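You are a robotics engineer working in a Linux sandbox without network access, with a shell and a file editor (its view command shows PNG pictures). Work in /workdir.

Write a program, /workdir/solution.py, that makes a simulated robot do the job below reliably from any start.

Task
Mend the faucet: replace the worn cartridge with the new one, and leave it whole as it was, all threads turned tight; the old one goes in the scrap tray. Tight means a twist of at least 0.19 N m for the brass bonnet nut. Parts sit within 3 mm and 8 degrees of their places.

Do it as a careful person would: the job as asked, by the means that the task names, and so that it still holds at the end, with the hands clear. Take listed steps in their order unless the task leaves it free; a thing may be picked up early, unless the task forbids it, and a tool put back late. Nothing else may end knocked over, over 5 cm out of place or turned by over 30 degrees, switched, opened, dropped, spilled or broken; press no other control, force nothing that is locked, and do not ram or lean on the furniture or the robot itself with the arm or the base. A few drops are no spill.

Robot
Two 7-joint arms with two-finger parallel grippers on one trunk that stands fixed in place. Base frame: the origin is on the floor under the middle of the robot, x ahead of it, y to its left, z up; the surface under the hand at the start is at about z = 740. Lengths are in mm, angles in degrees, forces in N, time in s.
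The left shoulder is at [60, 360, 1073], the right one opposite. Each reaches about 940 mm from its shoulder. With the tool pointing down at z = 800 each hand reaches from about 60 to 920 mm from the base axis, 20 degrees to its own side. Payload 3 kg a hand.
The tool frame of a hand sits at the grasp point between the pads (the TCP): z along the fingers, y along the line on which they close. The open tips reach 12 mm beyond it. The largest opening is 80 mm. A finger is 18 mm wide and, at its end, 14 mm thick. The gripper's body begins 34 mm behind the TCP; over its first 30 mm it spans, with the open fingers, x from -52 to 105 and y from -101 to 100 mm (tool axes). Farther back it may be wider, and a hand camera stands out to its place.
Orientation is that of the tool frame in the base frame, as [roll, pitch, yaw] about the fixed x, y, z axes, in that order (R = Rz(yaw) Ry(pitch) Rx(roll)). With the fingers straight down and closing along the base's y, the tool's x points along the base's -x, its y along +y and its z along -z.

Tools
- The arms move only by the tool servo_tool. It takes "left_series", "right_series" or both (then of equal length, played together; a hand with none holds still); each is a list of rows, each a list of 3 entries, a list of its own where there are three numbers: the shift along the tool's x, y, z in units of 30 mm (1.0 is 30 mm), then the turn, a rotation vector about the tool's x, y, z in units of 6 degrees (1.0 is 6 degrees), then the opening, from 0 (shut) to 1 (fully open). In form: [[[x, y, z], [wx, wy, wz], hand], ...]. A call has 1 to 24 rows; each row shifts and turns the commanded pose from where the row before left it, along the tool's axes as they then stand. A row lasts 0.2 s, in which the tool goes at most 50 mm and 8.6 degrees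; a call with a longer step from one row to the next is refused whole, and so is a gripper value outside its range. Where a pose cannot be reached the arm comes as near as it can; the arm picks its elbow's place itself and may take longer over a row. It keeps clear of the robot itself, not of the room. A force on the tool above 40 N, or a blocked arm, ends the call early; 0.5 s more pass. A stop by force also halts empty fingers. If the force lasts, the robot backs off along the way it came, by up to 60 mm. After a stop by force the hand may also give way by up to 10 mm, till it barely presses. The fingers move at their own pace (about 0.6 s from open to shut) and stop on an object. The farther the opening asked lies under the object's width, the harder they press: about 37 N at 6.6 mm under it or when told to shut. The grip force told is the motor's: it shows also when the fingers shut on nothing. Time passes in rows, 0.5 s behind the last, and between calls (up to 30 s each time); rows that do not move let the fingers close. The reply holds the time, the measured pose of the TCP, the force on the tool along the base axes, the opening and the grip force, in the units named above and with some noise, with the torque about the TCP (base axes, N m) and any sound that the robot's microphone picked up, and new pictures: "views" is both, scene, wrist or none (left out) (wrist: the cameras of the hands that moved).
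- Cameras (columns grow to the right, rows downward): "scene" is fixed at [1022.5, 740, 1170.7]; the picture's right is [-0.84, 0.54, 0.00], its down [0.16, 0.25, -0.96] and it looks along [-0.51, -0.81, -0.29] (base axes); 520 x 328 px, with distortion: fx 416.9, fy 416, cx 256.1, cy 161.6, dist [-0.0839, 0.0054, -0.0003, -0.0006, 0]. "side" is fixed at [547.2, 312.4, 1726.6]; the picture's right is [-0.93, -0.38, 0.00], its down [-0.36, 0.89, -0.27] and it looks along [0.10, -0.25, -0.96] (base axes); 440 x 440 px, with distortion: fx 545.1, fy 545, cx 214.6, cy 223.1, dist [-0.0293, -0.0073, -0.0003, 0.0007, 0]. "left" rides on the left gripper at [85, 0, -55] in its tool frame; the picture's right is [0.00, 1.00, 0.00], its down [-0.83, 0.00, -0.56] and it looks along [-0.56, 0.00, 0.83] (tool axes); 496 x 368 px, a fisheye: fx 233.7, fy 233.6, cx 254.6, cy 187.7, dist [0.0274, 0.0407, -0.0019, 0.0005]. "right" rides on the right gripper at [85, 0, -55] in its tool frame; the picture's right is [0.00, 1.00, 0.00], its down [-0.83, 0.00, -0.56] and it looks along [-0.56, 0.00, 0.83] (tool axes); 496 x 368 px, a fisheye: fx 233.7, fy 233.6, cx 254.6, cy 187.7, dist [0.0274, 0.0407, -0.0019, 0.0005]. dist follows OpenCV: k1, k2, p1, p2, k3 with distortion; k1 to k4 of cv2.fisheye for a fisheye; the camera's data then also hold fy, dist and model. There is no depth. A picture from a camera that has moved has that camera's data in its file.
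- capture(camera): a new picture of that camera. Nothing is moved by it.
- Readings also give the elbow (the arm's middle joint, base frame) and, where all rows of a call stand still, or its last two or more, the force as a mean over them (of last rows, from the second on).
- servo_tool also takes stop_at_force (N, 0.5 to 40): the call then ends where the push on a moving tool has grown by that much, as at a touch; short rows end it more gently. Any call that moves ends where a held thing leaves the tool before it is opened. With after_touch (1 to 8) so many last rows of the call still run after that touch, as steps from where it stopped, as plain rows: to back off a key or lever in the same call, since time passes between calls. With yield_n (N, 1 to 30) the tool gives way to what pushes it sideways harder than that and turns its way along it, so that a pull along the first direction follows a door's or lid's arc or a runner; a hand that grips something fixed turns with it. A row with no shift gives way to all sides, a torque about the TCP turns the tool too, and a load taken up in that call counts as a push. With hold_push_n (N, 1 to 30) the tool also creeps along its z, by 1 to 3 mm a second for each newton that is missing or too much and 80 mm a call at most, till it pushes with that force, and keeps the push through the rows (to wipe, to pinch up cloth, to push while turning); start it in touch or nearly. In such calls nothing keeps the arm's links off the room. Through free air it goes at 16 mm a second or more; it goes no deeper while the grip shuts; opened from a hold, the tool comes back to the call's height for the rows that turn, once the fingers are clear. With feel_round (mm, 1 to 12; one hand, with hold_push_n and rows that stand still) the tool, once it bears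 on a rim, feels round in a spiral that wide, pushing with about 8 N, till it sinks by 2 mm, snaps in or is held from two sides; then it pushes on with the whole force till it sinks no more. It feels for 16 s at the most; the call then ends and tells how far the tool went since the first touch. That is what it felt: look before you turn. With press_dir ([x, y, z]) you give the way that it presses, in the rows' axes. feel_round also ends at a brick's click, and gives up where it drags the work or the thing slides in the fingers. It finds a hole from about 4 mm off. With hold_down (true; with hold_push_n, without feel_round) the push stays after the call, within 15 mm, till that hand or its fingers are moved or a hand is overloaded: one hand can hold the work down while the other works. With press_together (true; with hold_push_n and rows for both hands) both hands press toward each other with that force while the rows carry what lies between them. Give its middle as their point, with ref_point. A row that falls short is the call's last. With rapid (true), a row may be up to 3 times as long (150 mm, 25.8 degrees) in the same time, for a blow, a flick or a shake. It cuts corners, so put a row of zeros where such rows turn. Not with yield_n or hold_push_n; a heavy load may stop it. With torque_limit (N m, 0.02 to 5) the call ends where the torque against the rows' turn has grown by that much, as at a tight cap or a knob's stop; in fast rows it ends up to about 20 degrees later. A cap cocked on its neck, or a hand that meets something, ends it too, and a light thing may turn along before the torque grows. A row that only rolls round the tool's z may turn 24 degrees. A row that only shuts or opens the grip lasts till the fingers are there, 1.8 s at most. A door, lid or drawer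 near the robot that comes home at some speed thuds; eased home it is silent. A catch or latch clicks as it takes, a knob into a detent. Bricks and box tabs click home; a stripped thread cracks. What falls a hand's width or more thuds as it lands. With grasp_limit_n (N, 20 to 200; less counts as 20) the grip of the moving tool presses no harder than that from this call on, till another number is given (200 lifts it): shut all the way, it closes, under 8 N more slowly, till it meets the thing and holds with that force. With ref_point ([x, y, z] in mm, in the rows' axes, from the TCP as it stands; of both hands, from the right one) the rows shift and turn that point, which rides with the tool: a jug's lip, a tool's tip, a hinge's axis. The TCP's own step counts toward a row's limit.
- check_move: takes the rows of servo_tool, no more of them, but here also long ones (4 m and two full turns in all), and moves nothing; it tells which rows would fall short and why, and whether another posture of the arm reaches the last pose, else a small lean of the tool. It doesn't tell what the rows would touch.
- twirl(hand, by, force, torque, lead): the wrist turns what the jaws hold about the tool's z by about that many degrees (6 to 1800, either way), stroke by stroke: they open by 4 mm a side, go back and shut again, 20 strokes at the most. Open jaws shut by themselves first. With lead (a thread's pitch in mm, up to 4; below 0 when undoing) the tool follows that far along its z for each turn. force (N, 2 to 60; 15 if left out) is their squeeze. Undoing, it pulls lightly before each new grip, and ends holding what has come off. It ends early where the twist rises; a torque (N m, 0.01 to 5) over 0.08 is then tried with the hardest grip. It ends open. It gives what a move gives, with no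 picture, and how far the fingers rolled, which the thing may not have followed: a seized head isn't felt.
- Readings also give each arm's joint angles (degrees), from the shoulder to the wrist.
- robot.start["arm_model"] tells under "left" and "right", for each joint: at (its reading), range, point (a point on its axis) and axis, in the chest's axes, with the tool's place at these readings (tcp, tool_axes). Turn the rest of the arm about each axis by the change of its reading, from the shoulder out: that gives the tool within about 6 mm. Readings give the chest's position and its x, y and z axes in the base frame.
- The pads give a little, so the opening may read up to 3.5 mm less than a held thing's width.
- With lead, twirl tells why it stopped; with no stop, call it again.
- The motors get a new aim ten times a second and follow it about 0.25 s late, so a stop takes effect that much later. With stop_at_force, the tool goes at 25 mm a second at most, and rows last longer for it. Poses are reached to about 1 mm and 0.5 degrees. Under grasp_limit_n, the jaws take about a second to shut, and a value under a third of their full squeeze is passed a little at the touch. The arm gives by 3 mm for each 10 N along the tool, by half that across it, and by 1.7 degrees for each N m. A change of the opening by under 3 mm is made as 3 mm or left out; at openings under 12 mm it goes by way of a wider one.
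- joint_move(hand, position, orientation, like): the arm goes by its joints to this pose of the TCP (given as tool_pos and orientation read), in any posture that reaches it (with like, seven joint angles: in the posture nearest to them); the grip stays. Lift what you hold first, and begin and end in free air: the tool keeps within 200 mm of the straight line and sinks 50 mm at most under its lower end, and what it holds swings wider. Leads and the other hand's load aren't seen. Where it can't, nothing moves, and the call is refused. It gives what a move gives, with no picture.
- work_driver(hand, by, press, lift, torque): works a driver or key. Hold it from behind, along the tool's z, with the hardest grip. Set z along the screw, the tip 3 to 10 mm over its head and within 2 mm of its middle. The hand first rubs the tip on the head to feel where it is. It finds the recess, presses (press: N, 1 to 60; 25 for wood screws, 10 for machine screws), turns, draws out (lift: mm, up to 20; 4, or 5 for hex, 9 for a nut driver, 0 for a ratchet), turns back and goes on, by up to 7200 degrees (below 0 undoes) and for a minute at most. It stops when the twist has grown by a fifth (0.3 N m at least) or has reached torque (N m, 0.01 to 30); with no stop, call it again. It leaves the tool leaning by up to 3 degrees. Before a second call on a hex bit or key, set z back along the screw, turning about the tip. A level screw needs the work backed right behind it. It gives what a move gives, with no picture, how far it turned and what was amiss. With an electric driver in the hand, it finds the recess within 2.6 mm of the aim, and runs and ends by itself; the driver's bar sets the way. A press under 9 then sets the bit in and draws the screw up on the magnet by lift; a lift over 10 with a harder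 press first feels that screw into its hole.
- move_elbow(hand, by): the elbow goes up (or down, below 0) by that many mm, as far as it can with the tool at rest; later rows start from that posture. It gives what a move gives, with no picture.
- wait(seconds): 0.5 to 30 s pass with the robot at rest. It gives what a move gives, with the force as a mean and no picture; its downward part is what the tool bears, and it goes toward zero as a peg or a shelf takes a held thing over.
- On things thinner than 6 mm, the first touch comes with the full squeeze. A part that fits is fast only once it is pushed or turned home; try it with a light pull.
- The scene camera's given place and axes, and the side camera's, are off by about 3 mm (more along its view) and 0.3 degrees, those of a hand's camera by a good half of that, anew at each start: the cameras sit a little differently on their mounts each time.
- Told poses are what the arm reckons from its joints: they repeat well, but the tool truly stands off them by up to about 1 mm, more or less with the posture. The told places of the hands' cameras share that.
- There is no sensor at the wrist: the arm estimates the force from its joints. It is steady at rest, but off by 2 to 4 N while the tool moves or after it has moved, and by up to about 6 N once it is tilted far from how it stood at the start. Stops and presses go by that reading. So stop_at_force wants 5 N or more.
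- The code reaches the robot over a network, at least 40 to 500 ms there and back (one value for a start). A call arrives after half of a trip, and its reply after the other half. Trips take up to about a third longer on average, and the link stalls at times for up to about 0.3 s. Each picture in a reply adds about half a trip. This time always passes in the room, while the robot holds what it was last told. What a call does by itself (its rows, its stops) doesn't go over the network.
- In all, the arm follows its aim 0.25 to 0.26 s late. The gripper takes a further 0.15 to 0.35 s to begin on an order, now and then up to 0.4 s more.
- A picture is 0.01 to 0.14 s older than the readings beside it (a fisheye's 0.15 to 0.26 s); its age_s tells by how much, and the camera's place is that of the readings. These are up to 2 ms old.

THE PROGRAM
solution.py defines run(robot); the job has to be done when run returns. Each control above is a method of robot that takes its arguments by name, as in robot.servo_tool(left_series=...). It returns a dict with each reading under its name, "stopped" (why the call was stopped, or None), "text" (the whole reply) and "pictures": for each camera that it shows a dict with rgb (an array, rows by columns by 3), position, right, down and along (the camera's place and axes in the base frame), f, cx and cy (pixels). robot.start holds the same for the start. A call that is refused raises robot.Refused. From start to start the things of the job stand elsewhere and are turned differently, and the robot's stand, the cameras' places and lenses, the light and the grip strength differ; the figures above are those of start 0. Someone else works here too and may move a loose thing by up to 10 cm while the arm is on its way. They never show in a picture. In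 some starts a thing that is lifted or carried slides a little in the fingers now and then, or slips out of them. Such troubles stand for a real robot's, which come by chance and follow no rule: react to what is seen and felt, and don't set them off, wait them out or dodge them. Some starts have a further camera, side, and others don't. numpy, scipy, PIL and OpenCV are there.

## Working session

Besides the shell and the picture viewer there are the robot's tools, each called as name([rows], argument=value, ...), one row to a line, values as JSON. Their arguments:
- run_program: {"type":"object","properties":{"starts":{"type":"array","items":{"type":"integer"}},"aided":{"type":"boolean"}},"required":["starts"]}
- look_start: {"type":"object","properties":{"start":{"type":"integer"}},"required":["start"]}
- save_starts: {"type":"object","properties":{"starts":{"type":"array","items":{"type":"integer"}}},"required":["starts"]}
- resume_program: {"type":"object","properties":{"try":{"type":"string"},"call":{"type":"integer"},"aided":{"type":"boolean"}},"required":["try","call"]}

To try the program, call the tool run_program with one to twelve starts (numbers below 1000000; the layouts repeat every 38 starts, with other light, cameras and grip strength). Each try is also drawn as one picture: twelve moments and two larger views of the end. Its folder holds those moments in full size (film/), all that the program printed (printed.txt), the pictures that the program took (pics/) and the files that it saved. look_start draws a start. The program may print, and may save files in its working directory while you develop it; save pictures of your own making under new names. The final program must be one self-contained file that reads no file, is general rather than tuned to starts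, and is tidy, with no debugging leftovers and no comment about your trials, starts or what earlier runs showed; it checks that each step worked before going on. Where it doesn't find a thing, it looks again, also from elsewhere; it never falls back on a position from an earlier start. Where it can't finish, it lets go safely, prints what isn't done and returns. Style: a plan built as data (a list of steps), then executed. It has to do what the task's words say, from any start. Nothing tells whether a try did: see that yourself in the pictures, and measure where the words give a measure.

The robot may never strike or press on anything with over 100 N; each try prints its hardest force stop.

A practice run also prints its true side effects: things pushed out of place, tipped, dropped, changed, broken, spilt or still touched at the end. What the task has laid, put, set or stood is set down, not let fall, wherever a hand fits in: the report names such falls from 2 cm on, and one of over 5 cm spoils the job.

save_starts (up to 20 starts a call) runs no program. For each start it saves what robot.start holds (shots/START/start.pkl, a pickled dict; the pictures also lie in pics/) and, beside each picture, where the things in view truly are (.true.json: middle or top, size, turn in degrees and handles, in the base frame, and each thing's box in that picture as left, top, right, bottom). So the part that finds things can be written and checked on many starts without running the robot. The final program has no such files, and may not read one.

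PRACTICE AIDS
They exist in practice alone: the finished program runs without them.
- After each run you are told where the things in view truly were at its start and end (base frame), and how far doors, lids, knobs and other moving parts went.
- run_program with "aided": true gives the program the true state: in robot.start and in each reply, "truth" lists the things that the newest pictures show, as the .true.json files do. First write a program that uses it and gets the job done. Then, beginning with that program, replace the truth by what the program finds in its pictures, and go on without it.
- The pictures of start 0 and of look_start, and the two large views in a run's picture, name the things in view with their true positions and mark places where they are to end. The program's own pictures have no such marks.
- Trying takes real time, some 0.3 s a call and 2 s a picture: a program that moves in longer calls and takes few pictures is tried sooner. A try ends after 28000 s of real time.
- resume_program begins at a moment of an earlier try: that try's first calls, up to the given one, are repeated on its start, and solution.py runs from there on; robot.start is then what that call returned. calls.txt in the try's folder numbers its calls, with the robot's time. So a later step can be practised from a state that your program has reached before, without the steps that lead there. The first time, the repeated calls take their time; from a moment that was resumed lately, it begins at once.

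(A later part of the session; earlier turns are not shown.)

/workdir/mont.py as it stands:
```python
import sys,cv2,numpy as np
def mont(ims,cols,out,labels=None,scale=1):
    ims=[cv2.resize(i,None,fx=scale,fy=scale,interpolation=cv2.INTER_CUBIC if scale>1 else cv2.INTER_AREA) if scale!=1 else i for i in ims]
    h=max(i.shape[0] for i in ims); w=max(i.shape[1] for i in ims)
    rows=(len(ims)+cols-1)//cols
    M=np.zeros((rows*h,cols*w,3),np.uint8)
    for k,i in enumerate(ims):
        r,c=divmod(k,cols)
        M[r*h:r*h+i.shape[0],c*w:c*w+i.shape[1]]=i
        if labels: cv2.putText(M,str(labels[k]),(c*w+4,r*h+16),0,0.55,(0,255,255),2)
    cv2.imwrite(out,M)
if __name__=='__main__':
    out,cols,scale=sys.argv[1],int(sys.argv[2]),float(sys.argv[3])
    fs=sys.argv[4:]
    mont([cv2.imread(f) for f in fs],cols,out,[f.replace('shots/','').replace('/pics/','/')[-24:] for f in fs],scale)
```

```bash
cd /workdir && sed -n 1000,1380p dev/core.py
```

```text
        """Whether the wrist can put a part on the faucet when the hand's heading is that far from the part's yaw."""
        return np.abs(self.arm.wrist_turn(self.faucet.foot, self.faucet.yaw + turn)) <= WRIST_PLAY

    def shunned(self, heading):
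        return sum(np.abs(wrap(heading - failed)) < 40 for failed in self.failed)

    def grasp_pose(self, part):
        """A pose that grips the part, if possible so that it can go straight onto the faucet."""
        foot, yaw = self.places[part]
        turn, skew, lean = np.array(list(product(np.arange(0.0, 360.0, part.jaw_step),
                                                 range(-part.skew, part.skew + 1, 8), range(-24, 25, 8)))).T
        tcp = foot + part.grip * UP + np.abs(lean)[:, None] * UP * (part is RING) / 6
        heading = yaw + turn + skew
        merit = 8 * self.fits(turn) - 9 * self.shunned(heading) - np.abs(skew) / 4 - np.abs(lean) / 2
        return self.best_pose(part, hand_shape(jaw_opening(part), *BODY), tcp, heading, lean, merit, 15, 2)

    def hemmed_in(self, part):
        """Whether the part's usual grips have no room, or the best of them has been tried in vain."""
        try:
            return self.shunned(self.grasp_pose(part)[1]) > 0
        except Mishap:
            return True

    def lying_grasp(self, part, pose):
        """A pose that grips a fallen part so that it can be turned toward upright, or at least moved; and its catch."""
        spots = np.outer([*part.waists, middle_height(part)], UP)
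        if part is LEVER and pose.axes[2, 2] > UPRIGHT:  # its handle and the top of its cap may be free
            spots[:2] = HANDLE[6], 20 * UP
        heading, lean, spot, back = np.array(list(product(range(0, 360, 6), range(-56, 41, 4), range(3), (3, 7, 11)))).T
        axes = tool_axes(heading, lean)
        held = np.swapaxes(axes, 1, 2) @ pose.axes
        middles = back[:, None] * UP - np.einsum("nij,nj->ni", held, spots[spot] - middle_height(part) * UP)
        tcp = pose.middle - np.einsum("nij,nj->ni", axes, middles)
        width, cost, *letting_down = in_batches(lambda *poses: judge_grips(part, *poses), middles, held, size=200).T
        askew = np.sin(2 * np.arcsin(np.clip(held[:, 1, 2], -1, 1)))  # the jaws meet neither its wall nor its ends
        cost += 0.7 * np.maximum(width - np.where(spots[spot, 0], 0, 2 * part.radius), 0) + 25 * askew ** 2
        cost += 4 * (back.max() - back) * held[:, 1, 2] ** 2  # a pad on one of its ends must not get into the hole
        cost += back + np.abs(lean) / 20 + 9 * self.shunned(heading)
        cost[tcp[:, 2] < self.level(pose.middle)[2] + hand_extent(lean)] = np.inf
        grasp = self.best_pose(part, hand_shape(np.minimum(width + 16, 80), *BODY), tcp, heading, lean, -cost, 10)
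        turned = np.abs(wrap(heading - grasp[1])) + np.abs(lean - grasp[2])
        best = np.argmin(np.linalg.norm(tcp - grasp[0], axis=1) + turned)
        return grasp, Catch(part, Pose(middles[best], held[best]), *(a[best] for a in letting_down), width[best])

    def way_out(self, part, pose, hand):
        """The level shift that takes a part from under the spout, to the side that the hand is on."""
        points = np.vstack([pose.middle + surface(part) @ pose.axes.T, hand])
        u, v, z = ((points - self.faucet.foot) @ upright_axes(self.faucet.yaw)).T
        side, margin = np.sign(v[-1]), SPOUT_RADIUS + 4
        low = (u > SPOUT[0, 0]) & (u < SPOUT[-1, 0] + margin) & (z < SPOUT[1, 2])
        if not (np.abs(v[low]) < margin).any():
            return np.zeros(3)
        return side * (margin - (side * v[low]).min()) * along(self.faucet.yaw + 90)

    def free_spots(self, radius):
        """Spots near the faucet with that much free bench round them, and their merit, which falls near its edge."""
        away = span(self.spots - self.faucet.foot)
        apart = np.min([span(self.spots - place.foot) for place in self.places.values()], 0, initial=90)
        merit = 7 * np.sqrt(np.clip(self.room - radius, 0, 40)) + np.minimum(self.inland, 160) / 3
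        merit += apart / 2 - away / 12
        free = (self.room > radius + 10) & (away > 100) & (away < 300) & ~inside(self.spots, self.tray, TRAY_HALF)
        return self.spots[free], merit[free]

    def regrasp_merit(self, part, shape, tcp, heading, lean):
        """How well the hand comes back to each pose once a cartridge stands in the tray."""
        in_tray = placed(rectangle(TRAY_HALF - 25, TRAY_Z - BENCH_Z + WORN.height, 5), self.tray)
        obstacles = np.concatenate([self.obstacles(part, abs(lean) > STEEP)] + [in_tray] * (not self.in_tray(WORN)))
        room = self.clearance(part, shape, tcp, heading, np.full(len(tcp), lean), obstacles)
        spare = self.arm.spare_reach(tcp, tool_axes(heading, lean))
        play = WRIST_PLAY - np.abs(self.arm.wrist_turn(tcp, heading))
        return 2 * np.minimum(room - 12, 0) + np.minimum(spare - 10, 0) + 3 * np.minimum(play - 5, 0)

    def parking_pose(self, hold):
        """A pose that stands the held part on free bench, where it can be gripped again as the faucet needs it."""
        part, shape = hold.part, upright_shape(hold.part)
        regrip = next((turn for turn in range(0, 360, max(part.jaw_step, 90)) if self.fits(turn - hold.yaw)), 0)
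        spots, merit = self.free_spots(part.radius)
        spot, turn = (a.ravel() for a in np.meshgrid(range(len(spots)), np.arange(-180.0, 180.0, 30.0)))
        heading = self.arm.heading + turn
        merit = merit[spot] - np.abs(turn) / 60
        merit += self.regrasp_merit(part, shape, spots[spot] + part.grip * UP, heading + regrip, 0.0)
        tcp = spots[spot] - upright_axes(heading) @ hold.offset
        return self.best_pose(part, shape, tcp, heading, np.full(len(tcp), hold.pitch), merit, 28)

    def tipping_pose(self, catch):
        """A pose on free bench at which to let down a part that was gripped lying."""
        part, (middle, axes) = catch.part, catch.pose
        spots, merit = self.free_spots(middle_height(part) + 5)
        spot, heading = (a.ravel() for a in np.meshgrid(range(len(spots)), np.arange(0.0, 360.0, 20.0)))
        tcp, merit = spots[spot] + catch.height * UP - tool_axes(heading, catch.lean) @ middle * [1, 1, 0], merit[spot]
        top, again = tool_axes(0.0, catch.lean) @ axes[:, 2], (heading, 0.0)
        if top[2] < np.cos(np.radians(part.rights)):  # it will lie, and the next grip leans toward its top
            again = (heading + bearing(top), -45.0) if top[0] > 0 else (heading + bearing(-top), 28.0)
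        merit += self.regrasp_merit(part, hand_shape(2 * part.radius + 16, HULL), tcp, *again)
        points = (middle + surface(part)[::7] @ axes.T) @ np.swapaxes(tool_axes(heading, catch.lean), 1, 2)
        merit += np.minimum(self.read_map(self.inland, tcp[:, None] + points).min(1), 80)  # it may roll
        merit -= 25 * self.shunned(heading)
        shape = hand_shape(catch.width + 12, HULL, load_box(part, catch.pose))
        return self.best_pose(part, shape, tcp, heading, np.full(len(tcp), catch.lean), merit, 20)

    def tray_pose(self, hold):
        """A pose that stands the held part in the tray, leaning where that is needed to reach it."""
        u, v, heading, lean = np.array(list(product(range(-28, 29, 7), range(-16, 17, 8), range(0, 360, 20),
                                                    range(-24, 25, 6))), float).T
        tilt = lean - hold.pitch
        feet = placed(np.column_stack([u, v, TRAY_Z - BENCH_Z + 17 * np.abs(np.sin(np.radians(tilt)))]), self.tray)
        tcp = feet - upright_axes(heading, tilt) @ hold.offset
        merit = -np.abs(tilt) / 2 - np.hypot(u, v) / 10
        return self.best_pose(hold.part, upright_shape(hold.part), tcp, heading, lean, merit, 12)


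# ---------------------------------------------------------------- the job

class Job:
    def __init__(self, robot):
        self.arms = [Arm(robot, side) for side in ("right", "left")]
        self.start_pictures = [Picture(data, data["rgb"]) for data in robot.start["pictures"].values()]
        self.arm = self.bench = self.hold = None
        self.missing = {}  # parts that have to be looked for, and where they were last

    # moving

    def go(self, *pose, **options):
        """Moves the working hand, slowly if it has a load, and checks that it keeps that."""
        if self.hold:
            options.setdefault("step", CARRY_STEP)
        stopped = self.arm.move(*pose, **options)
        if self.hold and not self.jaws_hold(self.hold):
            raise Mishap(f"the {self.hold.part.name} slipped out of the jaws")
        return stopped

    def jaws_hold(self, hold):
        return -2.5 < self.arm.reading("finger_gap") - hold.width < 4.5

    def over(self, z, pose=None):
        """The point at that height on the line along which the hand comes down to a pose."""
        tcp, heading, lean = pose or (self.arm.pos, self.arm.heading, self.arm.lean)
        on_faucet = span(tcp - self.bench.faucet.foot) < 25
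        return tcp + (UP if on_faucet else way_up(heading, lean)) * (z - tcp[2])

    def rise(self):
        if self.arm.pos[2] < TRAVEL_Z - 1:
            self.go(self.over(TRAVEL_Z))
        if abs(self.arm.lean) > STEEP:
            self.go(lean=0.0)

    def carry(self, pose):
        """Takes an upright part over a pose by the way that is lowest for longest, so that a slip does least harm."""
        arm, heights = self.arm, np.linspace(CARRY_Z + self.hold.part.grip, TRAVEL_Z, 24)
        here, swing = (arm.pos, arm.heading, arm.lean), arm.mid_heading(pose[0]) - arm.mid_heading(arm.pos)
        turning_first, turning_last = (arm.pos, pose[1] - swing, arm.lean), (pose[0], arm.heading + swing, pose[2])
        ways = []
        for corners in ([here, pose], [here, turning_first, pose], [here, turning_last, pose]):
            levels = np.array([[[*self.over(z, corner), *corner[1:]] for z in heights] for corner in corners])
            poses = arm.within_reach(way_through(levels, 0.9 * CARRY_STEP, TURN_STEP))
            ways.append(way_through(self.bench.lowest_way(self.hold, poses), CARRY_STEP, TURN_STEP))
        *via, end = min(ways, key=lambda way: np.sum((way[:, 2] - heights[0] + 30) ** 2))
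        self.go(end[:3], *end[3:], via=via, rest=1)

    def travel(self, pose):
        """Goes over a pose, and leans far only there."""
        if isinstance(self.hold, Hold):
            return self.carry(pose)
        self.rise()
        if abs(pose[2]) > STEEP:
            self.go(self.over(TRAVEL_Z, pose), pose[1], 0.0)
        self.go(self.over(TRAVEL_Z, pose), *pose[1:], rest=1)

    def feel_way(self, pos, step=4.0):
        """Goes gently toward pos; tells whether something stopped the hand before it."""
        return self.go(pos, step=step, loaded=True, stop_at_force=7)

    def come_down(self, pose, z):
        """Comes down toward a pose as far as that height, which has to be free."""
        quick = GUARD_Z + (self.hold.part.grip if self.hold else 12)
        if self.arm.pos[2] > quick + 5:
            self.go(self.over(max(quick, z), pose))
        for _ in range(2):
            if z >= quick or not (self.feel_way(self.over(z, pose)) or self.arm.held_up()):
                return
        raise Mishap("something is in the way of the hand")

    def look_from(self, pos, turn):
        pos = self.arm.nearest_reachable(pos, np.interp(pos[2], [TRAVEL_Z, TRAVEL_Z + 60], [2, 20]))
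        self.go(pos, self.arm.mid_heading(pos) + turn, 0.0, rest=2)
        return self.arm.look()

    def sweep(self, turns):
        """The wrist turns in the order that begins nearest to where the wrist is."""
        now = self.arm.heading - self.arm.mid_heading(self.arm.pos)
        return turns if abs(turns[0] - now) < abs(turns[-1] - now) else turns[::-1]

    def hover(self, choose):
        """Goes over the pose that choose gives, and chooses anew if things have been moved."""
        if not isinstance(self.hold, Hold):
            self.rise()
        for _ in range(5):
            pose = choose()
            self.travel(pose)
            picture = self.arm.look()
            if not self.bench.follow(picture):
                return pose, picture
        raise Mishap("the things on the bench keep moving")

    # finding

    def choose_arm(self, effort):
        """Makes the arm with the least effort the working one, and takes the other out of the way."""
        self.arm, idle = sorted(self.arms, key=effort)
        idle.move(at_height(idle.pos, max(idle.pos[2], 1100)))
        aside = at_height(idle.shoulder + [420, 0, 0], IDLE_Z)
        idle.move(aside, idle.mid_heading(aside))
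        self.go(at_height(self.arm.pos, max(self.arm.pos[2], HIGH_Z)))

    def survey(self):
        centre = rough_tray(self.start_pictures)
        self.choose_arm(lambda arm: span(centre - arm.shoulder) + 30 * arm.sign)
        for shift in [np.zeros(3), *circle(150, 0, 4)]:
            pictures = [self.look_from(at_height(centre + shift, HIGH_Z), turn) for turn in self.sweep((-120, 0, 120))]
            score, faucet = find_faucet(pictures, centre + shift)
            if score > 0.06:
                break
        else:
            raise Unseen("the faucet is not to be seen")
        tray = find_tray(pictures, centre, 200)[1]
        self.choose_arm(lambda arm: max(span(faucet.foot - arm.shoulder) + 60, span(tray.foot - arm.shoulder))
                        + 2 * max(CRAMPED - span(faucet.foot - arm.shoulder), 0))
        close = [self.look_from(at_height(faucet.foot, HIGH_Z), self.sweep((-130, 130))[0])]
        close += [self.look_from(at_height(faucet.foot, TRAVEL_Z), turn) for turn in self.sweep(range(-130, 131, 52))]
        faucet, self.arm.mount = measure_faucet(close, faucet)
        self.bench = Bench(self.arm, faucet, tray, pictures + close)
        ground = self.bench.ground(NEW, faucet.foot, 330, 2.0)
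        score, foot = max((find_standing(picture, NEW, ground) for picture in close), key=lambda top: top[0])
        if score > SURE:
            self.bench.places[NEW] = Place(foot, None)
        else:
            self.missing[NEW] = faucet

    def look_round(self, centre, z, back):
        """Pictures from four sides, with the hand that far back from centre."""
        self.rise()
        middle = self.arm.mid_heading(centre)
        return [self.look_from(self.bench.off_leaflet(at_height(centre, z) - back * along(middle + turn)), turn)
                for turn in self.sweep((-135, -45, 45, 135))]

    def locate(self, part):
        """The pose of a missing part: looks where it was last, then from higher up and from all round."""
        bench, last, refuted, likely = self.bench, self.missing[part].foot, [], []
        seat, tilts = bench.seat(part).foot, [0, 18, 90, 162, 180] + [109] * (part.width < part.radius)
        perches = np.concatenate([grid(seat + z * UP, 12, 3.0).reshape(-1, 3) for z in range(0, 50, 3)])
        needed = FOUND + 0.05 * len(bench.failed)

        def find(pictures, centre, half):
            tops = [find_lying(pictures, part, bench.ground(part, centre, half, 3.0, refuted), tilts)]
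            if span(seat - centre) < half and all(span(seat - guess) > 20 for guess in refuted):
                tops.append(find_lying(pictures, part, perches, range(0, 61, 15)))
            score, pose = max(tops, key=lambda top: top[0])
            if part is RING and pose and inside(pose.middle, bench.tray, TRAY_HALF + 15):
                score *= 0.7  # the tray's red corners look much like it
            return score, pose

        score, pose = find(self.look_round(last, TRAVEL_Z, 45), last, 120)
        if score > needed and span(pose.middle - last) < 50:
            return pose
        for centre in [last, *(bench.faucet.foot + circle(150, 0, 4))]:
            pictures = None
            for _ in range(3):
                if score > GLIMPSED:
                    guess = pose.middle
                    score, pose = find(self.look_round(guess, TRAVEL_Z, 45), guess, 50)
                    if score > needed:
                        return pose
                    if score > LIKELY:
                        likely.append((score, pose))
                    refuted.append(guess)
                pictures = pictures or self.look_round(centre, HIGH_Z, 0)
                score, pose = find(pictures, centre, 240)
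                if score < GLIMPSED:
                    break
        if not likely:
            raise Unseen(f"the {part.name} is not to be seen")
        return max(likely, key=lambda top: top[0] - span(top[1].middle - last) / 3000)[1]

    def lose(self, part, why):
        self.missing[part] = self.bench.places.pop(part)
        raise Mishap(f"the {part.name} {why}")

    def sight(self, part, picture, half=8):
        """Where exactly the part's foot is, if the picture shows the part at its place."""
        place = self.bench.places[part]
        score, foot = find_standing(picture, part, grid(place.foot, half, 0.7))
        if score < FOUND or span(foot - place.foot) > half + 1:
            return None
        if not self.bench.on_faucet(part):
            self.bench.places[part] = Place(foot, place.yaw)
        return foot

    def confirm(self, part, half):
        """Checks that the part under the hand stands within half of its place."""
        if self.sight(part, self.arm.look(), half) is None:
            self.lose(part, "is not where it should be")

    def read_yaw(self, part):
        """Finds out from above which way the lever or a cartridge is turned."""
        read, places = dot_scores if part is LEVER else rib_scores, self.bench.places
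        for _ in range(3):
            before, scores = places[part].foot, []
            for picture in self.look_round(before, TRAVEL_Z, 0):
                self.bench.follow(picture)
                foot = self.sight(part, picture)
                if foot is not None:
                    scores.append(read(picture, foot, np.eye(3)))
            if not scores:
                self.lose(part, "is not where it should be")
            if span(places[part].foot - before) < 10:
                break
        places[part] = places[part]._replace(yaw=peak_yaw(sum(scores)))

    def inspect(self, picture):
        """Measures how the held part sits in the jaws; tells whether it shows near where it should."""
        part, (tcp, axes) = self.hold.part, self.arm.measured()
        score, offset, pitch = find_held(picture, self.hold, tcp, axes)
        if score < FOUND:
            return False
        part_axes = axes * [-1, 1, -1] @ upright_axes(0.0, -pitch)
        dots = dot_scores(picture, tcp + part_axes @ offset, part_axes) if part is LEVER else 0
        yaw = peak_yaw(dots) - self.arm.heading if np.any(dots) else self.hold.yaw
        self.hold = self.hold._replace(offset=offset, pitch=pitch, yaw=yaw)
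        return True

    # handling

    def grip(self, part):
        """Shuts the jaws on the part at whose place the hand is."""
        yaw = self.bench.places[part].yaw - self.arm.heading
        if part.jaw_step == 90:  # the jaws turn a square stem into line
            yaw = 90 * np.round(yaw / 90)
        hold = Hold(part, -part.grip * UP, self.arm.lean, yaw, part.width)
        self.arm.set_jaws(0)
        if not self.jaws_hold(hold):
            self.arm.set_jaws(jaw_opening(part))
            self.lose(part, "did not come between the jaws")
        del self.bench.places[part]
        self.hold = hold

    def release(self, foot=None):
        """Opens the jaws on the held part, which stands on that foot or else on the faucet."""
        foot = at_height(self.bench.faucet.foot, self.held_foot()[2]) if foot is None else foot
        hold, self.hold = self.hold, None
        self.bench.places[hold.part] = Place(foot, self.arm.heading + hold.yaw)
        self.arm.set_jaws(hold.width + 16)

    def held_foot(self):
        tcp, axes = self.arm.measured()
        return tcp + axes * [-1, 1, -1] @ upright_axes(0.0, -self.hold.pitch) @ self.hold.offset

    def draw_out(self, part, pose):
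        """Slides a part that was just gripped from under the spout, if it lay there."""
        way = self.bench.way_out(part, pose, self.arm.pos - 70 * self.arm.reckoned[1][:, 2])
        if way.any():
            self.go(self.arm.pos + 3 * UP)
            self.feel_way(self.arm.pos + way)

    def reach_into_faucet(self, part, heading):
        """Brings the open jaws round a part that is on the faucet."""
        arm, foot = self.arm, self.bench.places[part].foot
        self.rise()
        arm.opening = jaw_opening(part)
        self.go(at_height(foot, TRAVEL_Z), arm.mid_heading(foot), 0.0, turn=8.2)
        arm.lift_elbow()
        self.go(None, heading, turn=16)
        self.come_down((foot, heading, 0.0), foot[2] + part.grip + 6)
        self.go(foot + part.grip * UP)

    def take_from_faucet(self, part):
        arm, (foot, yaw) = self.arm, self.bench.places[part]
        turns = arm.wrist_turn(foot, yaw + np.arange(0.0, 360.0, part.jaw_step))
        self.reach_into_faucet(part, arm.mid_heading(foot) + turns[np.abs(turns).argmin()])
        self.grip(part)
        self.go(arm.pos + 14 * UP, step=1.5, loaded=True)
```

```bash
cd /workdir && sed -n 1380,1712p dev/core.py
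```

```text
    def take_from_bench(self, part):
        arm, bench = self.arm, self.bench

        def choose():
            for shifts_left in (2, 1, 0):
                if bench.places[part].yaw is None:
                    self.read_yaw(part)
                if not shifts_left or not bench.hemmed_in(part):
                    arm.opening = jaw_opening(part)
                    return bench.grasp_pose(part)
                self.shift(part)

        for _ in range(4):
            (tcp, heading, lean), _ = self.hover(choose)
            self.come_down((tcp, heading, lean), bench.places[part].foot[2] + part.height + 26)
            if not bench.follow(arm.look()):
                break
        else:
            raise Mishap("the things on the bench keep moving")
        place = bench.places[part]
        pose = at_height(place.foot, tcp[2]), heading, lean
        bench.failed.append(heading)
        self.go(self.over(arm.pos[2], pose))
        self.come_down(pose, tcp[2])
        self.grip(part)
        bench.failed.clear()
        self.draw_out(part, standing(part, place))

    def take(self, part):
        """Has the part in the jaws, free to be carried off."""
        if self.hold and self.hold.part is not part:
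            self.set_down(self.bench.parking_pose)
        if not self.hold:
            if self.bench.places[part].yaw is None and self.bench.on_faucet(part):
                self.read_yaw(part)
            if not self.bench.on_faucet(part):
                self.take_from_bench(part)
            elif part is NUT:
                self.unscrew(part)
            else:
                self.take_from_faucet(part)

    def set_down(self, choose):
        """Stands the held part where choose says, and checks that it stays there."""
        part = self.hold.part
        for _ in range(3):
            before = self.hold
            pose, picture = self.hover(lambda: choose(self.hold))
            seen = self.inspect(picture)
            if seen and max(abs(self.hold.pitch - before.pitch), np.linalg.norm(self.hold.offset - before.offset)) < 3:
                break
        self.come_down(pose, pose[0][2] + (6 if seen else 30))
        if not self.feel_way(self.over(pose[0][2] - 9, pose), step=2.0):
            self.bench.room[span(self.bench.spots - pose[0]) < 50] = 0
            raise Mishap(f"nothing bears the {part.name} there")
        self.release(self.bench.level(self.held_foot()))
        self.go(self.over(self.arm.pos[2] + 50), rest=1)
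        self.confirm(part, 12)

    def start_afresh(self, part):
        """Stands the held part on the bench, where its yaw will be read anew."""
        self.set_down(self.bench.parking_pose)
        self.bench.places[part] = self.bench.places[part]._replace(yaw=None)

    def bring_to_faucet(self, part):
        """Holds the part upright over the faucet, turned as it has to go in."""
        arm, faucet = self.arm, self.bench.faucet
        for attempt in range(6):
            self.take(part)
            turn = arm.wrist_turn(faucet.foot, faucet.yaw - self.hold.yaw)
            if part.jaw_step == 15:
                turn = np.clip(turn, -WRIST_PLAY, WRIST_PLAY)
            heading = arm.mid_heading(faucet.foot) + turn
            tcp = faucet.foot - upright_axes(heading) @ self.hold.offset
            spare = arm.spare_reach(at_height(tcp, part.seat + part.grip), tool_axes(heading, self.hold.pitch))
            if part.jaw_step == 90 and arm.reading("finger_gap") > part.width + 0.8:  # the jaws have its stem's corners
                self.start_afresh(part)
                continue
            if abs(turn) > WRIST_PLAY + 5 or abs(self.hold.pitch) > (9 if attempt < 2 else STEEP) or spare < -1:
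                self.set_down(self.bench.parking_pose)
                continue
            self.carry((tcp, heading, self.hold.pitch))
            if not self.inspect(arm.look()):
                self.set_down(self.bench.parking_pose)
                continue
            skew = wrap(faucet.yaw - self.hold.yaw - heading) * (part.jaw_step > 15)
            if abs(skew) < 8 and abs(self.hold.pitch - arm.lean) < 3:
                self.go(None, heading + skew, self.hold.pitch)
                return
        raise Mishap(f"the {part.name} does not stay straight in the jaws")

    def lower_onto_faucet(self, part):
        """Lowers the part till it rests near its seat, feeling round where it catches."""
        arm = self.arm
        self.bring_to_faucet(part)

        def tcp_for(foot_z):
            return at_height(self.bench.faucet.foot, foot_z) - upright_axes(arm.heading) @ self.hold.offset

        self.go(at_height(tcp_for(0), arm.pos[2]))
        self.feel_way(tcp_for(part.entry + 4))
        for width in (3, 5):
            self.go(tcp_for(part.entry + 3))
            self.feel_way(tcp_for(part.seat - 6), step=2.5)
            if self.held_foot()[2] > part.seat + part.slack:
                arm.feel_round(8, width)
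                self.feel_way(at_height(arm.pos, tcp_for(part.seat - 6)[2]), step=2.5)
            if self.held_foot()[2] < part.seat + part.slack:
                return
            self.go(at_height(arm.pos, tcp_for(part.entry + 6)[2]), step=5.0)
        if part.jaw_step > 15:
            self.start_afresh(part)
        raise Mishap(f"the {part.name} does not go onto the faucet")

    def push_home(self, part):
        """Pushes the held part down, harder each time, till it is in its seat; the dome snaps in there."""
        for force, step in ((part.push, 1.2), (FIRM_PUSH, 1.5), (FIRM_PUSH, 3.0)):
            self.go(self.arm.pos - (part.slack + force / 2) * UP, step=step, loaded=True, stop_at_force=force)
            home = self.held_foot()[2] < part.seat + 2.2
            if home and (part is not DOME or "snap" in self.arm.reply["text"]):
                return
        if not home:
            raise Mishap(f"the {part.name} does not go home")

    def check_seated(self, part):
        """Lets go of the part on the faucet, and checks from above that it sits in its seat."""
        if self.hold:
            self.release()
        self.bench.places[part] = Place(self.bench.seat(part).foot, self.bench.places[part].yaw)
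        self.go(at_height(self.arm.pos, min(self.arm.pos[2] + 50, TRAVEL_Z)), rest=1)
        self.confirm(part, 2.5)

    def tip(self, part, pose):
        """Grips a fallen part, turns it toward upright as far as the bench allows and lets it down."""
        arm, bench = self.arm, self.bench
        grasp, catch = bench.lying_grasp(part, pose)
        bench.failed.append(grasp[1])
        arm.opening = opening = min(catch.width + 16, 80)
        self.travel(grasp)
        self.come_down(grasp, grasp[0][2])
        gap = arm.set_jaws(0)
        if abs(gap - catch.width) > 7:
            arm.set_jaws(opening)
        else:
            self.hold = catch._replace(width=gap)
            bench.failed.clear()
            self.draw_out(part, pose)
            self.let_down()

    def let_down(self):
        """Lets a part that was gripped lying settle on free bench."""
        pose = self.hover(lambda: self.bench.tipping_pose(self.hold))[0]
        self.bench.failed.append(pose[1])
        self.come_down(pose, pose[0][2] + 6)
        self.feel_way(pose[0] - 5 * UP, step=1.5)
        self.bench.failed.clear()
        hold, self.hold = self.hold, None
        self.missing[hold.part] = Place(self.arm.pos, 0.0)
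        self.arm.set_jaws(min(hold.width + 12, 80))
        self.go(rest=5)
        self.go(self.arm.pos - 50 * self.arm.reckoned[1][:, 2], step=4.0, rest=4)

    def stand_up(self, part):
        """Finds a missing part, and tips it over till it stands on its foot."""
        for _ in range(8):
            middle, axes = pose = self.locate(part)
            self.missing[part] = self.missing[part]._replace(foot=middle)
            if (abs(axes[2, 2]) if part is RING else axes[2, 2]) > UPRIGHT:
                foot = middle - middle_height(part) * UP
                foot[2] = next((z for z in (BENCH_Z, TRAY_Z, PLATE_Z) if abs(z - foot[2]) < 2.5), foot[2])
                last_yaw = self.missing.pop(part).yaw
                self.bench.places[part] = Place(foot, None if part.jaw_step > 15 else last_yaw)
                return
            self.tip(part, pose)
        raise Mishap(f"the {part.name} does not stand up")

    def shift(self, part):
        """Moves a part that is hemmed in to free bench, by another grip than its usual one."""
        self.missing[part] = place = self.bench.places.pop(part)
        self.tip(part, standing(part, place))
        self.stand_up(part)

    # the steps

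    def free_hand(self):
        """Lets go of a part that has slipped, was gripped lying or sits on the faucet."""
        hold = self.hold
        if hold and not self.jaws_hold(hold):
            yaw = self.arm.heading + hold.yaw if isinstance(hold, Hold) else 0.0
            self.missing[hold.part], self.hold = Place(self.arm.pos, yaw), None
            self.arm.set_jaws(80)
        elif isinstance(hold, Catch):
            self.let_down()
        elif hold and span(self.held_foot() - self.bench.faucet.foot) < 15 and self.held_foot()[2] < hold.part.entry:
            self.release()

    def recover(self):
        """Has every part that was lost standing again."""
        self.free_hand()
        for part in list(self.missing):
            self.stand_up(part)

    def lay_aside(self, part):
        if self.hold or self.bench.on_faucet(part):
            self.take(part)
            self.set_down(self.bench.parking_pose)

    def scrap(self, part):
        self.take(part)
        self.set_down(self.bench.tray_pose)

    def fit(self, part):
        self.lower_onto_faucet(part)
        if part.push:
            self.push_home(part)
        self.check_seated(part)

    def regrip(self, part, heading):
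        """Turns the open jaws round the nut to that heading, and takes it again."""
        tcp = self.bench.places[part].foot + part.grip * UP
        self.go(tcp + 2 * UP, heading, turn=22)
        self.go(tcp)
        self.grip(part)

    def unscrew(self, part):
        """Turns the nut back stroke by stroke, till a light pull lifts it."""
        arm = self.arm
        middle = arm.mid_heading(self.bench.faucet.foot)
        self.reach_into_faucet(part, middle - 125)
        self.grip(part)
        for _ in range(10):
            self.go(arm.pos + 1.5 * UP, loaded=True)
            self.go(None, middle + 125, turn=16, loaded=True, torque_limit=1.0)
            height = arm.reading("tool_pos")[2]
            self.go(arm.pos + 4.5 * UP, step=1.5, rest=1, loaded=True)
            if arm.reading("tool_pos")[2] > height + 2.5:
                return
            self.go(arm.pos - 5 * UP, loaded=True)
            self.release()
            self.regrip(part, middle - 125)
        raise Mishap("the nut does not come off")

    def ease_tight(self, last_heading):
        """Turns on in small steps while the nut resists; tells whether it took the full twist or all the jaws give."""
        twists = []
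        while self.arm.heading > last_heading and (len(twists) < 3 or np.mean(twists[-4:]) > FREE_TWIST):
            self.go(None, self.arm.heading - 1.5, rest=1, loaded=True)
            twists.append(self.arm.twist())
            pushed_aside = span(self.arm.reading("wrist_force")) > 18  # the jaws ride over its corners
            if twists[-1] > FULL_TWIST or np.sum(np.array(twists) > TIGHT) > (5 if pushed_aside else 30):
                return True
        return False

    def tighten(self, part):
        """Screws the nut down stroke by stroke, till letting go shows that it took enough twist."""
        arm = self.arm
        middle = arm.mid_heading(self.bench.faucet.foot)
        if not self.bench.on_faucet(part):
            self.put_on(part)
        self.reach_into_faucet(part, middle + 125)
        self.grip(part)
        for _ in range(10):
            self.go(arm.pos - 1.5 * UP, loaded=True)
            full = False
            while arm.heading > middle - 120 and not full:
                resisted = self.go(None, max(arm.heading - 130, middle - 125), turn=5.5, loaded=True, torque_limit=0.2)
                full = resisted and self.ease_tight(middle - WRIST_PLAY)
            twist = arm.twist()
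            self.release()
            if full and twist - arm.twist() > TIGHT:
                return self.check_seated(part)
            self.regrip(part, middle + 125)
        raise Mishap("the nut does not get tight")

    def put_on(self, part):
        self.lower_onto_faucet(part)
        self.release()

    def withdraw(self):
        self.rise()
        self.go(self.arm.nearest_reachable(at_height(self.arm.pos, HIGH_Z), 30))

    def let_go_safely(self):
        self.free_hand()
        if self.hold:
            self.set_down(self.bench.parking_pose)
        if self.bench:
            self.withdraw()


PLAN = [
    ("find the faucet, the tray and the new cartridge", Job.survey),
    ("take off the lever", Job.lay_aside, LEVER),
    ("take off the dome", Job.lay_aside, DOME),
    ("unscrew the nut", Job.lay_aside, NUT),
    ("take off the ring", Job.lay_aside, RING),
    ("put the worn cartridge in the tray", Job.scrap, WORN),
    ("push in the new cartridge", Job.fit, NEW),
    ("put the ring back", Job.fit, RING),
    ("put the nut back", Job.put_on, NUT),
    ("tighten the nut", Job.tighten, NUT),
    ("push the dome back on", Job.fit, DOME),
    ("push the lever back on", Job.fit, LEVER),
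    ("take the hand away", Job.withdraw),
]


def carry_out(job, robot, words, step, *parts):
    """Tries a step till it works or patience runs out; tells whether it worked."""
    patience = 7
    while patience > 0:
        try:
            job.recover()
            step(job, *parts)
            return True
        except (Mishap, robot.Refused) as mishap:
            print(f"While trying to {words}: {mishap}.")
            patience -= 3 if isinstance(mishap, Unseen) else 1
    return False


def run(robot):
    job = Job(robot)
    for index, entry in enumerate(PLAN):
        if not carry_out(job, robot, *entry):
            try:
                job.let_go_safely()
            except (Mishap, robot.Refused) as mishap:
                print(f"While letting go: {mishap}.")
            print("Not done:", "; ".join(words for words, *_ in PLAN[index:]) + ".")
            return
    print("The faucet is mended.")
```

```bash
cd /workdir && cat tr.sh; ls; ls -d runs/080* 2>/dev/null | head; cat dev/an.py | head -80; cat dev/wrap.py; cat dev/slipper.py
```

```text
#!/bin/bash
# tr.sh run from to
awk -v a=$2 -v b=$3 '{n=substr($1,2)+0} n>=a && n<=b' /workdir/runs/$1/trace.txt | grep -v "find_tray\|follow (, pic[0-9]*) -> False" | grep -v "${4:-find_standing (pic[0-9]*, [a-z ]*, arr(13, 13, 3)) -> (0\.[4-9]}" | sed 's/, arr([0-9, ]*)//g; s/stop_at_force/saf/; s/stopped in row/row/; s/(right hand)//; s/(left hand)//; s/torque_limit/tl/' | cut -c1-200
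__pycache__
cal0.npy
cam.py
crops.py
dev
e1.py
hist.py
layouts.py
lib.py
mont.py
o0.txt
o1.txt
pics
runs
shots
solution.py
start0
summ.py
t1.py
t10.py
t11.py
t12.py
t13.py
t14.py
t15.py
t16.py
t17.py
t18.py
t19.py
t2.py
t20.py
t21.py
t22.py
t23.py
t24.py
t25.py
t26.py
t27.py
t28.py
t29.py
t3.py
t30.py
t31.py
t32.py
t33.py
t34.py
t35.py
t36.py
t37.py
t38.py
t39.py
t4.py
t40.py
t41.py
t42.py
t43.py
t44.py
t45.py
t46.py
t47.py
t48.py
t49.py
t5.py
t50.py
t51.py
t52.py
t53.py
t54.py
t55.py
t56.py
t57.py
t58.py
t59.py
t6.py
t60.py
t61.py
t62.py
t63.py
t64.py
t65.py
t66.py
t67.py
t68.py
t69.py
t7.py
t70.py
t71.py
t72.py
t73.py
t74.py
t75.py
t76.py
t77.py
t8.py
t9.py
tools_dump.py
tr.sh
view
runs/080_start0
runs/080_start11
runs/080_start15
runs/080_start16
runs/080_start32
runs/080_start35
runs/080_start4
runs/080_start6
import sys,pickle,glob,os,cv2,numpy as np
sys.path.insert(0,'/workdir'); sys.path.insert(0,'/workdir/dev')
import core
from core import *
from mont import mont
np.set_printoptions(precision=2,suppress=True,linewidth=200)
NAMES={'lever':'faucet lever','dome':'chrome dome','nut':'brass bonnet nut','ring':'limit ring','new cartridge':'new cartridge','worn cartridge':'worn cartridge'}
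PARTS={p.name:p for p in (LEVER,DOME,NUT,RING,NEW,WORN)}
class OldPart:
    def __new__(cls,*a): return PARTS[a[0]]
class OldHold:
    def __new__(cls,*a): return Hold(*(list(a)+[0]*9)[:len(Hold._fields)])
class U(pickle.Unpickler):
    def find_class(s,m,n): return {'Part':OldPart,'Hold':OldHold}.get(n) or super().find_class(m,n)
class Run:
    def __init__(s,d):
        s.d=d if os.path.isdir(d) else glob.glob(f'/workdir/runs/{d}')[0]; s.L=U(open(s.d+'/log.pkl','rb')).load(); s.name=os.path.basename(s.d); s.start=int(s.name.split('start')[1])
    def pic(s,n,final=True):
        side,mount,tool=s.L['mount'][n]; data=dict(s.L['calls'][n-1][2]['pictures'][side]); data['rgb']=cv2.imread(s.file(n))[:,:,::-1].copy()
        if final and side==s.L.get('side'): mount=s.L['mount'][max(s.L['mount'])][1]
        p=Picture(data,s.grey(side),mount); p.tool=tool; p.n=n; return p
    def grey(s,side):
        if not hasattr(s,'g'): s.g={}
        if side not in s.g: s.g[side]=np.concatenate([cv2.imread(s.file(k))[-12:-4:2,100:400:4,::-1] for k in [k for k in sorted(s.L['mount']) if s.L['mount'][k][0]==side][:10]])
        return s.g[side]
    def file(s,n):
        fs=sorted((f for f in glob.glob(s.d+'/pics/*.png') if int(os.path.basename(f).split('_')[0])>0),key=lambda f:int(os.path.basename(f).split('_')[0])); ns=sorted(s.L['mount'])
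        return fs[len(fs)-len(ns)+ns.index(n)]
    def truth(s,n,name):
        for t in s.L['calls'][n-1][2].get('truth') or []:
            if t['name']==NAMES.get(name,name) and 'centre' in t: return t
    def trace(s,name): return [(n,a,r) for n,k,a,r in s.L['trace'] if k==name]
def runs(*pats): return [Run(d) for p in pats for d in sorted(glob.glob(f'/workdir/runs/{p}_start*'),key=lambda d:int(d.split('start')[-1])) if os.path.exists(d+'/log.pkl')]
def crop(p,pts,size=300,col=None,margin=1.3):
    uv=p.project(pts); lo=uv.min(0); hi=uv.max(0); cc=(lo+hi)/2; z=size/(hi-lo).max()/margin
    im=cv2.warpAffine(p.rgb[:,:,::-1],np.float32([[z,0,size/2-z*cc[0]],[0,z,size/2-z*cc[1]]]),(size,size),flags=cv2.INTER_CUBIC); im=np.clip(im*1.3,0,255).astype(np.uint8)
    for i,q in enumerate((uv-cc)*z+size/2): cv2.circle(im,tuple(np.round(q).astype(int)),1,(0,255,0) if col is None else col[i],-1)
    return im
def held_points(p,part,off,pitch):
    tcp,axes=p.tool; A=axes*[-1,1,-1]@upright_axes(0.,-pitch); foot=tcp+A@off
    return foot,A,foot+outline(part)[0]@(A*[-1,-1,1]).T
"""Development wrapper: records calls and traces the core."""
import sys,pickle,time,traceback,functools,copy,glob
sys.path.insert(0,'/workdir/dev')
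import numpy as np, core
np.set_printoptions(precision=2,suppress=True,linewidth=220)
LOG={'calls':[],'trace':[],'snaps':[]}; T=open('trace.txt','w') if __name__!='__main__' else None
def short(x):
    if isinstance(x,core.Part): return x.name
    if isinstance(x,core.Hold): return f'Hold({x.part.name},{x.offset},p{x.pitch:.1f},y{x.yaw:.1f})'
    if isinstance(x,core.Catch): return f'Catch({x.part.name},{x.pose.middle},up{x.pose.axes[:,2]},lean{x.lean:.0f},h{x.height:.1f},w{x.width:.1f})'
    if isinstance(x,core.Pose): return f'Pose({x.middle} tilt{np.degrees(np.arccos(x.axes[2,2])):.0f} top>{core.bearing(x.axes[:,2]):.0f} x{x.axes[:,0]})'
    if isinstance(x,list) and len(x) and isinstance(x[0],tuple): return ''
    if isinstance(x,core.Picture): return f'pic{getattr(x,"n","")}'
    if isinstance(x,(core.Job,core.Bench,core.Arm)) or callable(x): return ''
    if isinstance(x,np.ndarray): return str(x) if x.size<7 else f'arr{x.shape}'
    if isinstance(x,(float,np.floating)): return f'{x:.2f}'
    if isinstance(x,(tuple,list)): return '('+', '.join(map(short,x))+')'
    return str(x)
def note(s): T.write(f'[{len(LOG["calls"])}] {s}\n'); T.flush()
class Proxy:
    def __init__(s,robot): s.r=robot; s.Refused=robot.Refused; s.start=robot.start; LOG['start']=robot.start
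    def __getattr__(s,name):
        f=getattr(s.r,name)
        def call(**k):
            try: rep=f(**k)
            except s.r.Refused as e: LOG['calls'].append((name,k,{'refused':str(e)})); note(f'REFUSED {e}'); raise
            slim={a:b for a,b in rep.items() if a!='pictures'}; slim['pictures']={c:{a:b for a,b in p.items() if a!='rgb'} for c,p in rep.get('pictures',{}).items()}
            LOG['calls'].append((name,k,slim))
            if name in('move_elbow','check_move'): note(f"   {name} {rep.get(k.get('hand','')+'_elbow')} {rep['text'][:300] if name=='check_move' else rep[k['hand']+'_joint angles']}")
            if name=='servo_tool':
                side='left' if 'left_series' in k else 'right'; g=lambda n:rep[f'{side}_{n}']
                extra=[l for l in rep['text'].split('\n') if not l.startswith(('left','right','chest','time_s','stopped','truth'))]
                note(f"   mv{len(k[side+'_series'])} t{rep['time_s']} {g('tool_pos')} {g('orientation')} F{g('wrist_force')} Tz{g('torque')[2]} g{g('finger_gap')} { {a:b for a,b in k.items() if 'series' not in a} or ''} {'STOP '+rep['stopped'].replace('the force on the tool changed by as much as was asked','force').replace('the torque grew by the amount asked; the commanded pose is now the measured one','torque').replace('; the commanded pose now lies on the row'+chr(39)+'s line, as far along as the tool got','')[:200] if rep['stopped'] else ''} {extra or ''}{[(t['yaw'],t['centre'][2]) for t in rep.get('truth') or [] if 'nut' in t['name']] if 'job' in LOG and LOG['job'].hold and LOG['job'].hold.part is core.NUT else ''}")
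            return rep
        return call
def traced(owner,name,before=False):
    if not hasattr(owner,name): return
    f=getattr(owner,name)
    @functools.wraps(f)
    def g(*a,**k):
        if before: note(f'> {name} {short(a)}')
        t=time.process_time(); r=f(*a,**k); dt=time.process_time()-t
        if not before: note(f'{name} {short(a)} -> {short(r)}'+(f' {dt:.1f}s' if dt>0.5 else '')); LOG['trace'].append((len(LOG['calls']),name,[getattr(x,'n',x) if isinstance(x,core.Picture) else x for x in a if isinstance(x,(core.Part,core.Hold,core.Picture))],r))
        return r
    setattr(owner,name,g)
def snapshot(job,words):
    if not job.bench: return
    key=lambda d:{(k.name if isinstance(k,core.Part) else k):v for k,v in d.items()}
    bench={k:v for k,v in vars(job.bench).items() if k!='arm'}; bench['places']=key(bench['places'])
    arm={k:v for k,v in vars(job.arm).items() if k not in('robot',)}; arm['reply']={k:v for k,v in arm['reply'].items() if k!='pictures'}
    LOG['snaps'].append((len(LOG['calls']),words,copy.deepcopy(dict(bench=bench,arm=arm,hold=job.hold and (job.hold.part.name,*job.hold[1:]),missing={p.name:v for p,v in job.missing.items()}))))
class OldPart:
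    def __new__(cls,*a): return {p.name:p for p in vars(core).values() if isinstance(p,core.Part)}[a[0]]
class U(pickle.Unpickler):
    def find_class(s,m,n): return OldPart if n=='Part' else super().find_class(m,n)
def restore(robot,run,call):
    L=U(open(glob.glob(f'/workdir/runs/{run}/log.pkl')[0],'rb')).load(); n,words,S=[s for s in L['snaps'] if s[0]==call][0]
    LOG['calls']+=L['calls'][:call]; LOG['base']=(run,call)
    P={p.name:p for p in vars(core).values() if isinstance(p,core.Part)}
    arm=core.Arm.__new__(core.Arm); vars(arm).update(S['arm'],robot=robot); vars(arm).setdefault('body_views',[])
    if arm.camera.ndim==1: c=L['start']['pictures'][arm.side]; arm.camera=np.array([arm.camera,*(np.array([c[k] for k in core.CAMERA_POSE[1:]])@core.Rotation.from_euler('xyz',L['start'][arm.side+'_orientation'],degrees=True).as_matrix())])
    bench=core.Bench.__new__(core.Bench); vars(bench).update(S['bench'],arm=arm); bench.places={P[k]:v for k,v in bench.places.items()}; vars(bench).setdefault('failed',[]); vars(bench).setdefault('inland',bench.room*0+150)
    if bench.spots.ndim==2: n=int(len(bench.spots)**.5+.5); bench.spots=bench.spots.reshape(n,n,3); bench.room=bench.room.reshape(n,n); bench.inland=bench.inland.reshape(n,n)
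    return dict(arm=arm,bench=bench,hold=S['hold'] and core.Hold(P[S['hold'][0]],*S['hold'][1:]),missing={P[k]:v for k,v in dict(S['missing']).items()}),words
def install():
    look=core.Arm.look
    def look2(self): p=look(self); p.n=len(LOG['calls']); LOG.setdefault('mount',{})[p.n]=(self.side,self.mount.copy(),self.measured()); LOG['calls'][-1][2]['pictures'][self.side]['position']=p.told[0]; LOG['calls'][-1][2]['pictures'][self.side].update(zip(core.CAMERA_POSE[1:],p.told[1])); return p
    core.Arm.look=look2
    for n in ('find_standing','find_held','find_tray','find_faucet','measure_faucet','find_leaflet','peak_yaw','find_lying'): traced(core,n)
    for n in ('best_pose','follow','lying_grasp'): traced(core.Bench,n)
    for n in ('take','set_down','grip','release','locate','read_yaw','lower_onto_faucet','check_seated','stand_up','tip','let_down','shift'): traced(core.Job,n,True)
    ins=core.Job.inspect
    def ins2(self,*a): r=ins(self,*a); note(short(self.hold)); return r
    core.Job.inspect=ins2
    def pr(*a): s=' '.join(map(str,a)); note('PRINT '+s); s.endswith(': slip.') or print(f'[{len(LOG["calls"])}]',s.replace('While trying to ','').replace('; the commanded pose is now the measured one','')[:120])
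    core.print=pr
def run(robot,steps=None,extra=None,resume=None):
    install(); proxy=Proxy(robot); first=0; init=core.Job.__init__; core.PLAN[:]=core.PLAN[:steps]+(extra or [])
    if resume:
        state,words=restore(proxy,*resume); first=[w for w,*_ in core.PLAN].index(words)
        def init(self,r): vars(self).update(state)
    def init2(self,r): init(self,r); LOG['job']=self
    core.Job.__init__=init2
    def mark(words,step):
        def g(job,*a): note('STEP '+words); snapshot(job,words); return step(job,*a)
        return g
    core.PLAN[:]=[(w,mark(w,s),*p) for w,s,*p in core.PLAN[first:]]
    try: core.run(proxy)
    except Exception: note(traceback.format_exc()); print(traceback.format_exc()[-600:])
    finally:
        j=LOG.pop('job',None)
        if j and j.bench: LOG['bench']={k:v for k,v in vars(j.bench).items() if k!='arm'}; LOG['side']=j.arm.side
        pickle.dump(LOG,open('log.pkl','wb'))
def which(robot,*options):
    for run,call in options:
        rep=U(open(f'/workdir/runs/{run}/log.pkl','rb')).load()['calls'][call-1][2]
        if 'left_tool_pos' in rep:
            if all(np.allclose(rep[k],robot.start.get(k,0),atol=3) for k in ('left_tool_pos','right_tool_pos')): return run,call
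        elif all(c in robot.start['pictures'] and np.allclose(p['position'],robot.start['pictures'][c]['position'],atol=5) for c,p in rep['pictures'].items()): return run,call
    raise SystemExit('no resume point')
"""Dev test: the harness opens the jaws a little in mid-carry, to practise the recovery."""
import numpy as np, core as C, wrap as W
NAMES={'lever':'faucet lever','dome':'chrome dome','nut':'brass bonnet nut','ring':'limit ring','new cartridge':'new cartridge','worn cartridge':'worn cartridge'}
class Floor(BaseException): pass
def run(robot,share=0.45,seed=0,**k):
    rng=np.random.default_rng(seed+int(abs(robot.start['left_tool_pos'][0]*10+robot.start['pictures']['left']['rgb'].mean()*1000)))
    servo=C.Arm.servo; S={'due':None,'done':set(),'thuds':0}; grip=C.Job.grip; loc=C.Job.locate
    def g(job,part):
        key=part,job.bench.on_faucet(part); grip(job,part); S['due']=None
        if key not in S['done']:
            S['done'].add(key)
            if rng.random()<share: S['due']=int(rng.integers(1,42)); S['part']=part
    def g2(job,part):
        if part is C.NUT and S['due'] is not None and S['part'] is part and job.bench.on_faucet(part): return grip(job,part)
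        return g(job,part)
    C.Job.grip=g2
    def s(arm,rows,**o):
        job=W.LOG.get('job'); free=job and isinstance(job.hold,C.Hold) and job.hold.part is S.get('part') and not o and S.get('carry')
        if free and S['due'] is not None:
            if S['due']>=len(rows): S['due']-=len(rows)
            else:
                n=S['due']; S['due']=None; gap=(arm.reading('finger_gap')+3.5)/80
                rows=[r if i<n else [r[0],r[1],float(gap)] for i,r in enumerate(rows[:n+3])]
                rows+=[[*C.STILL,float(gap)]]*max(n+3-len(rows),0)
                servo(arm,rows[-24:] if len(rows)<=24 else rows[:24]); heard=arm.reply['text'].count('thud'); arm.aim_here(); arm.reply['stopped']=None
                pos=arm.pos.copy(); arm.set_jaws(0); heard+=arm.reply['text'].count('thud')
                S['at']=pos; C.print('SLIP',S['part'].name,np.round(pos),'inland',int(job.bench.read_map(job.bench.inland,pos[None])[0]),'thuds',heard)
                raise C.Mishap('slip')
        return servo(arm,rows,**o)
    C.Arm.servo=s; carry=C.Job.carry
    def c(job,pose):
        S['carry']=True
        try: carry(job,pose)
        finally: S['carry']=False
    C.Job.carry=c
    def l(job,part):
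        look=job.look_round; seen=[]
        def lr(*a):
            n=len(W.LOG['calls']); r=look(*a)
            ts=[t for c in W.LOG['calls'][n:] for t in c[2].get('truth') or [] if t['name']==NAMES[part.name] and 'centre' in t]
            if ts: seen.append(ts[-1]); W.note(f"TRUTH {part.name} {ts[-1]['centre']} tilt {ts[-1].get('tilt')}")
            if ts and ts[-1]['centre'][2]<700: C.print('FLOOR',part.name); raise Floor
            return r
        job.look_round=lr
        try: r=loc(job,part)
        finally: del job.look_round
        if 'at' in S: C.print('  rests',int(C.span(r.middle-S.pop('at'))),'mm off, tilt',int(np.degrees(np.arccos(r.axes[2,2]))),'z',int(r.middle[2]))
        if seen and C.span(np.array(seen[-1]['centre'])-r.middle)>(45 if part is C.LEVER else 15): C.print('  FALSE',seen[-1]['centre'],np.round(r.middle))
        return r
    C.Job.locate=l
    try: W.run(robot,**k)
    except Floor: pass
```

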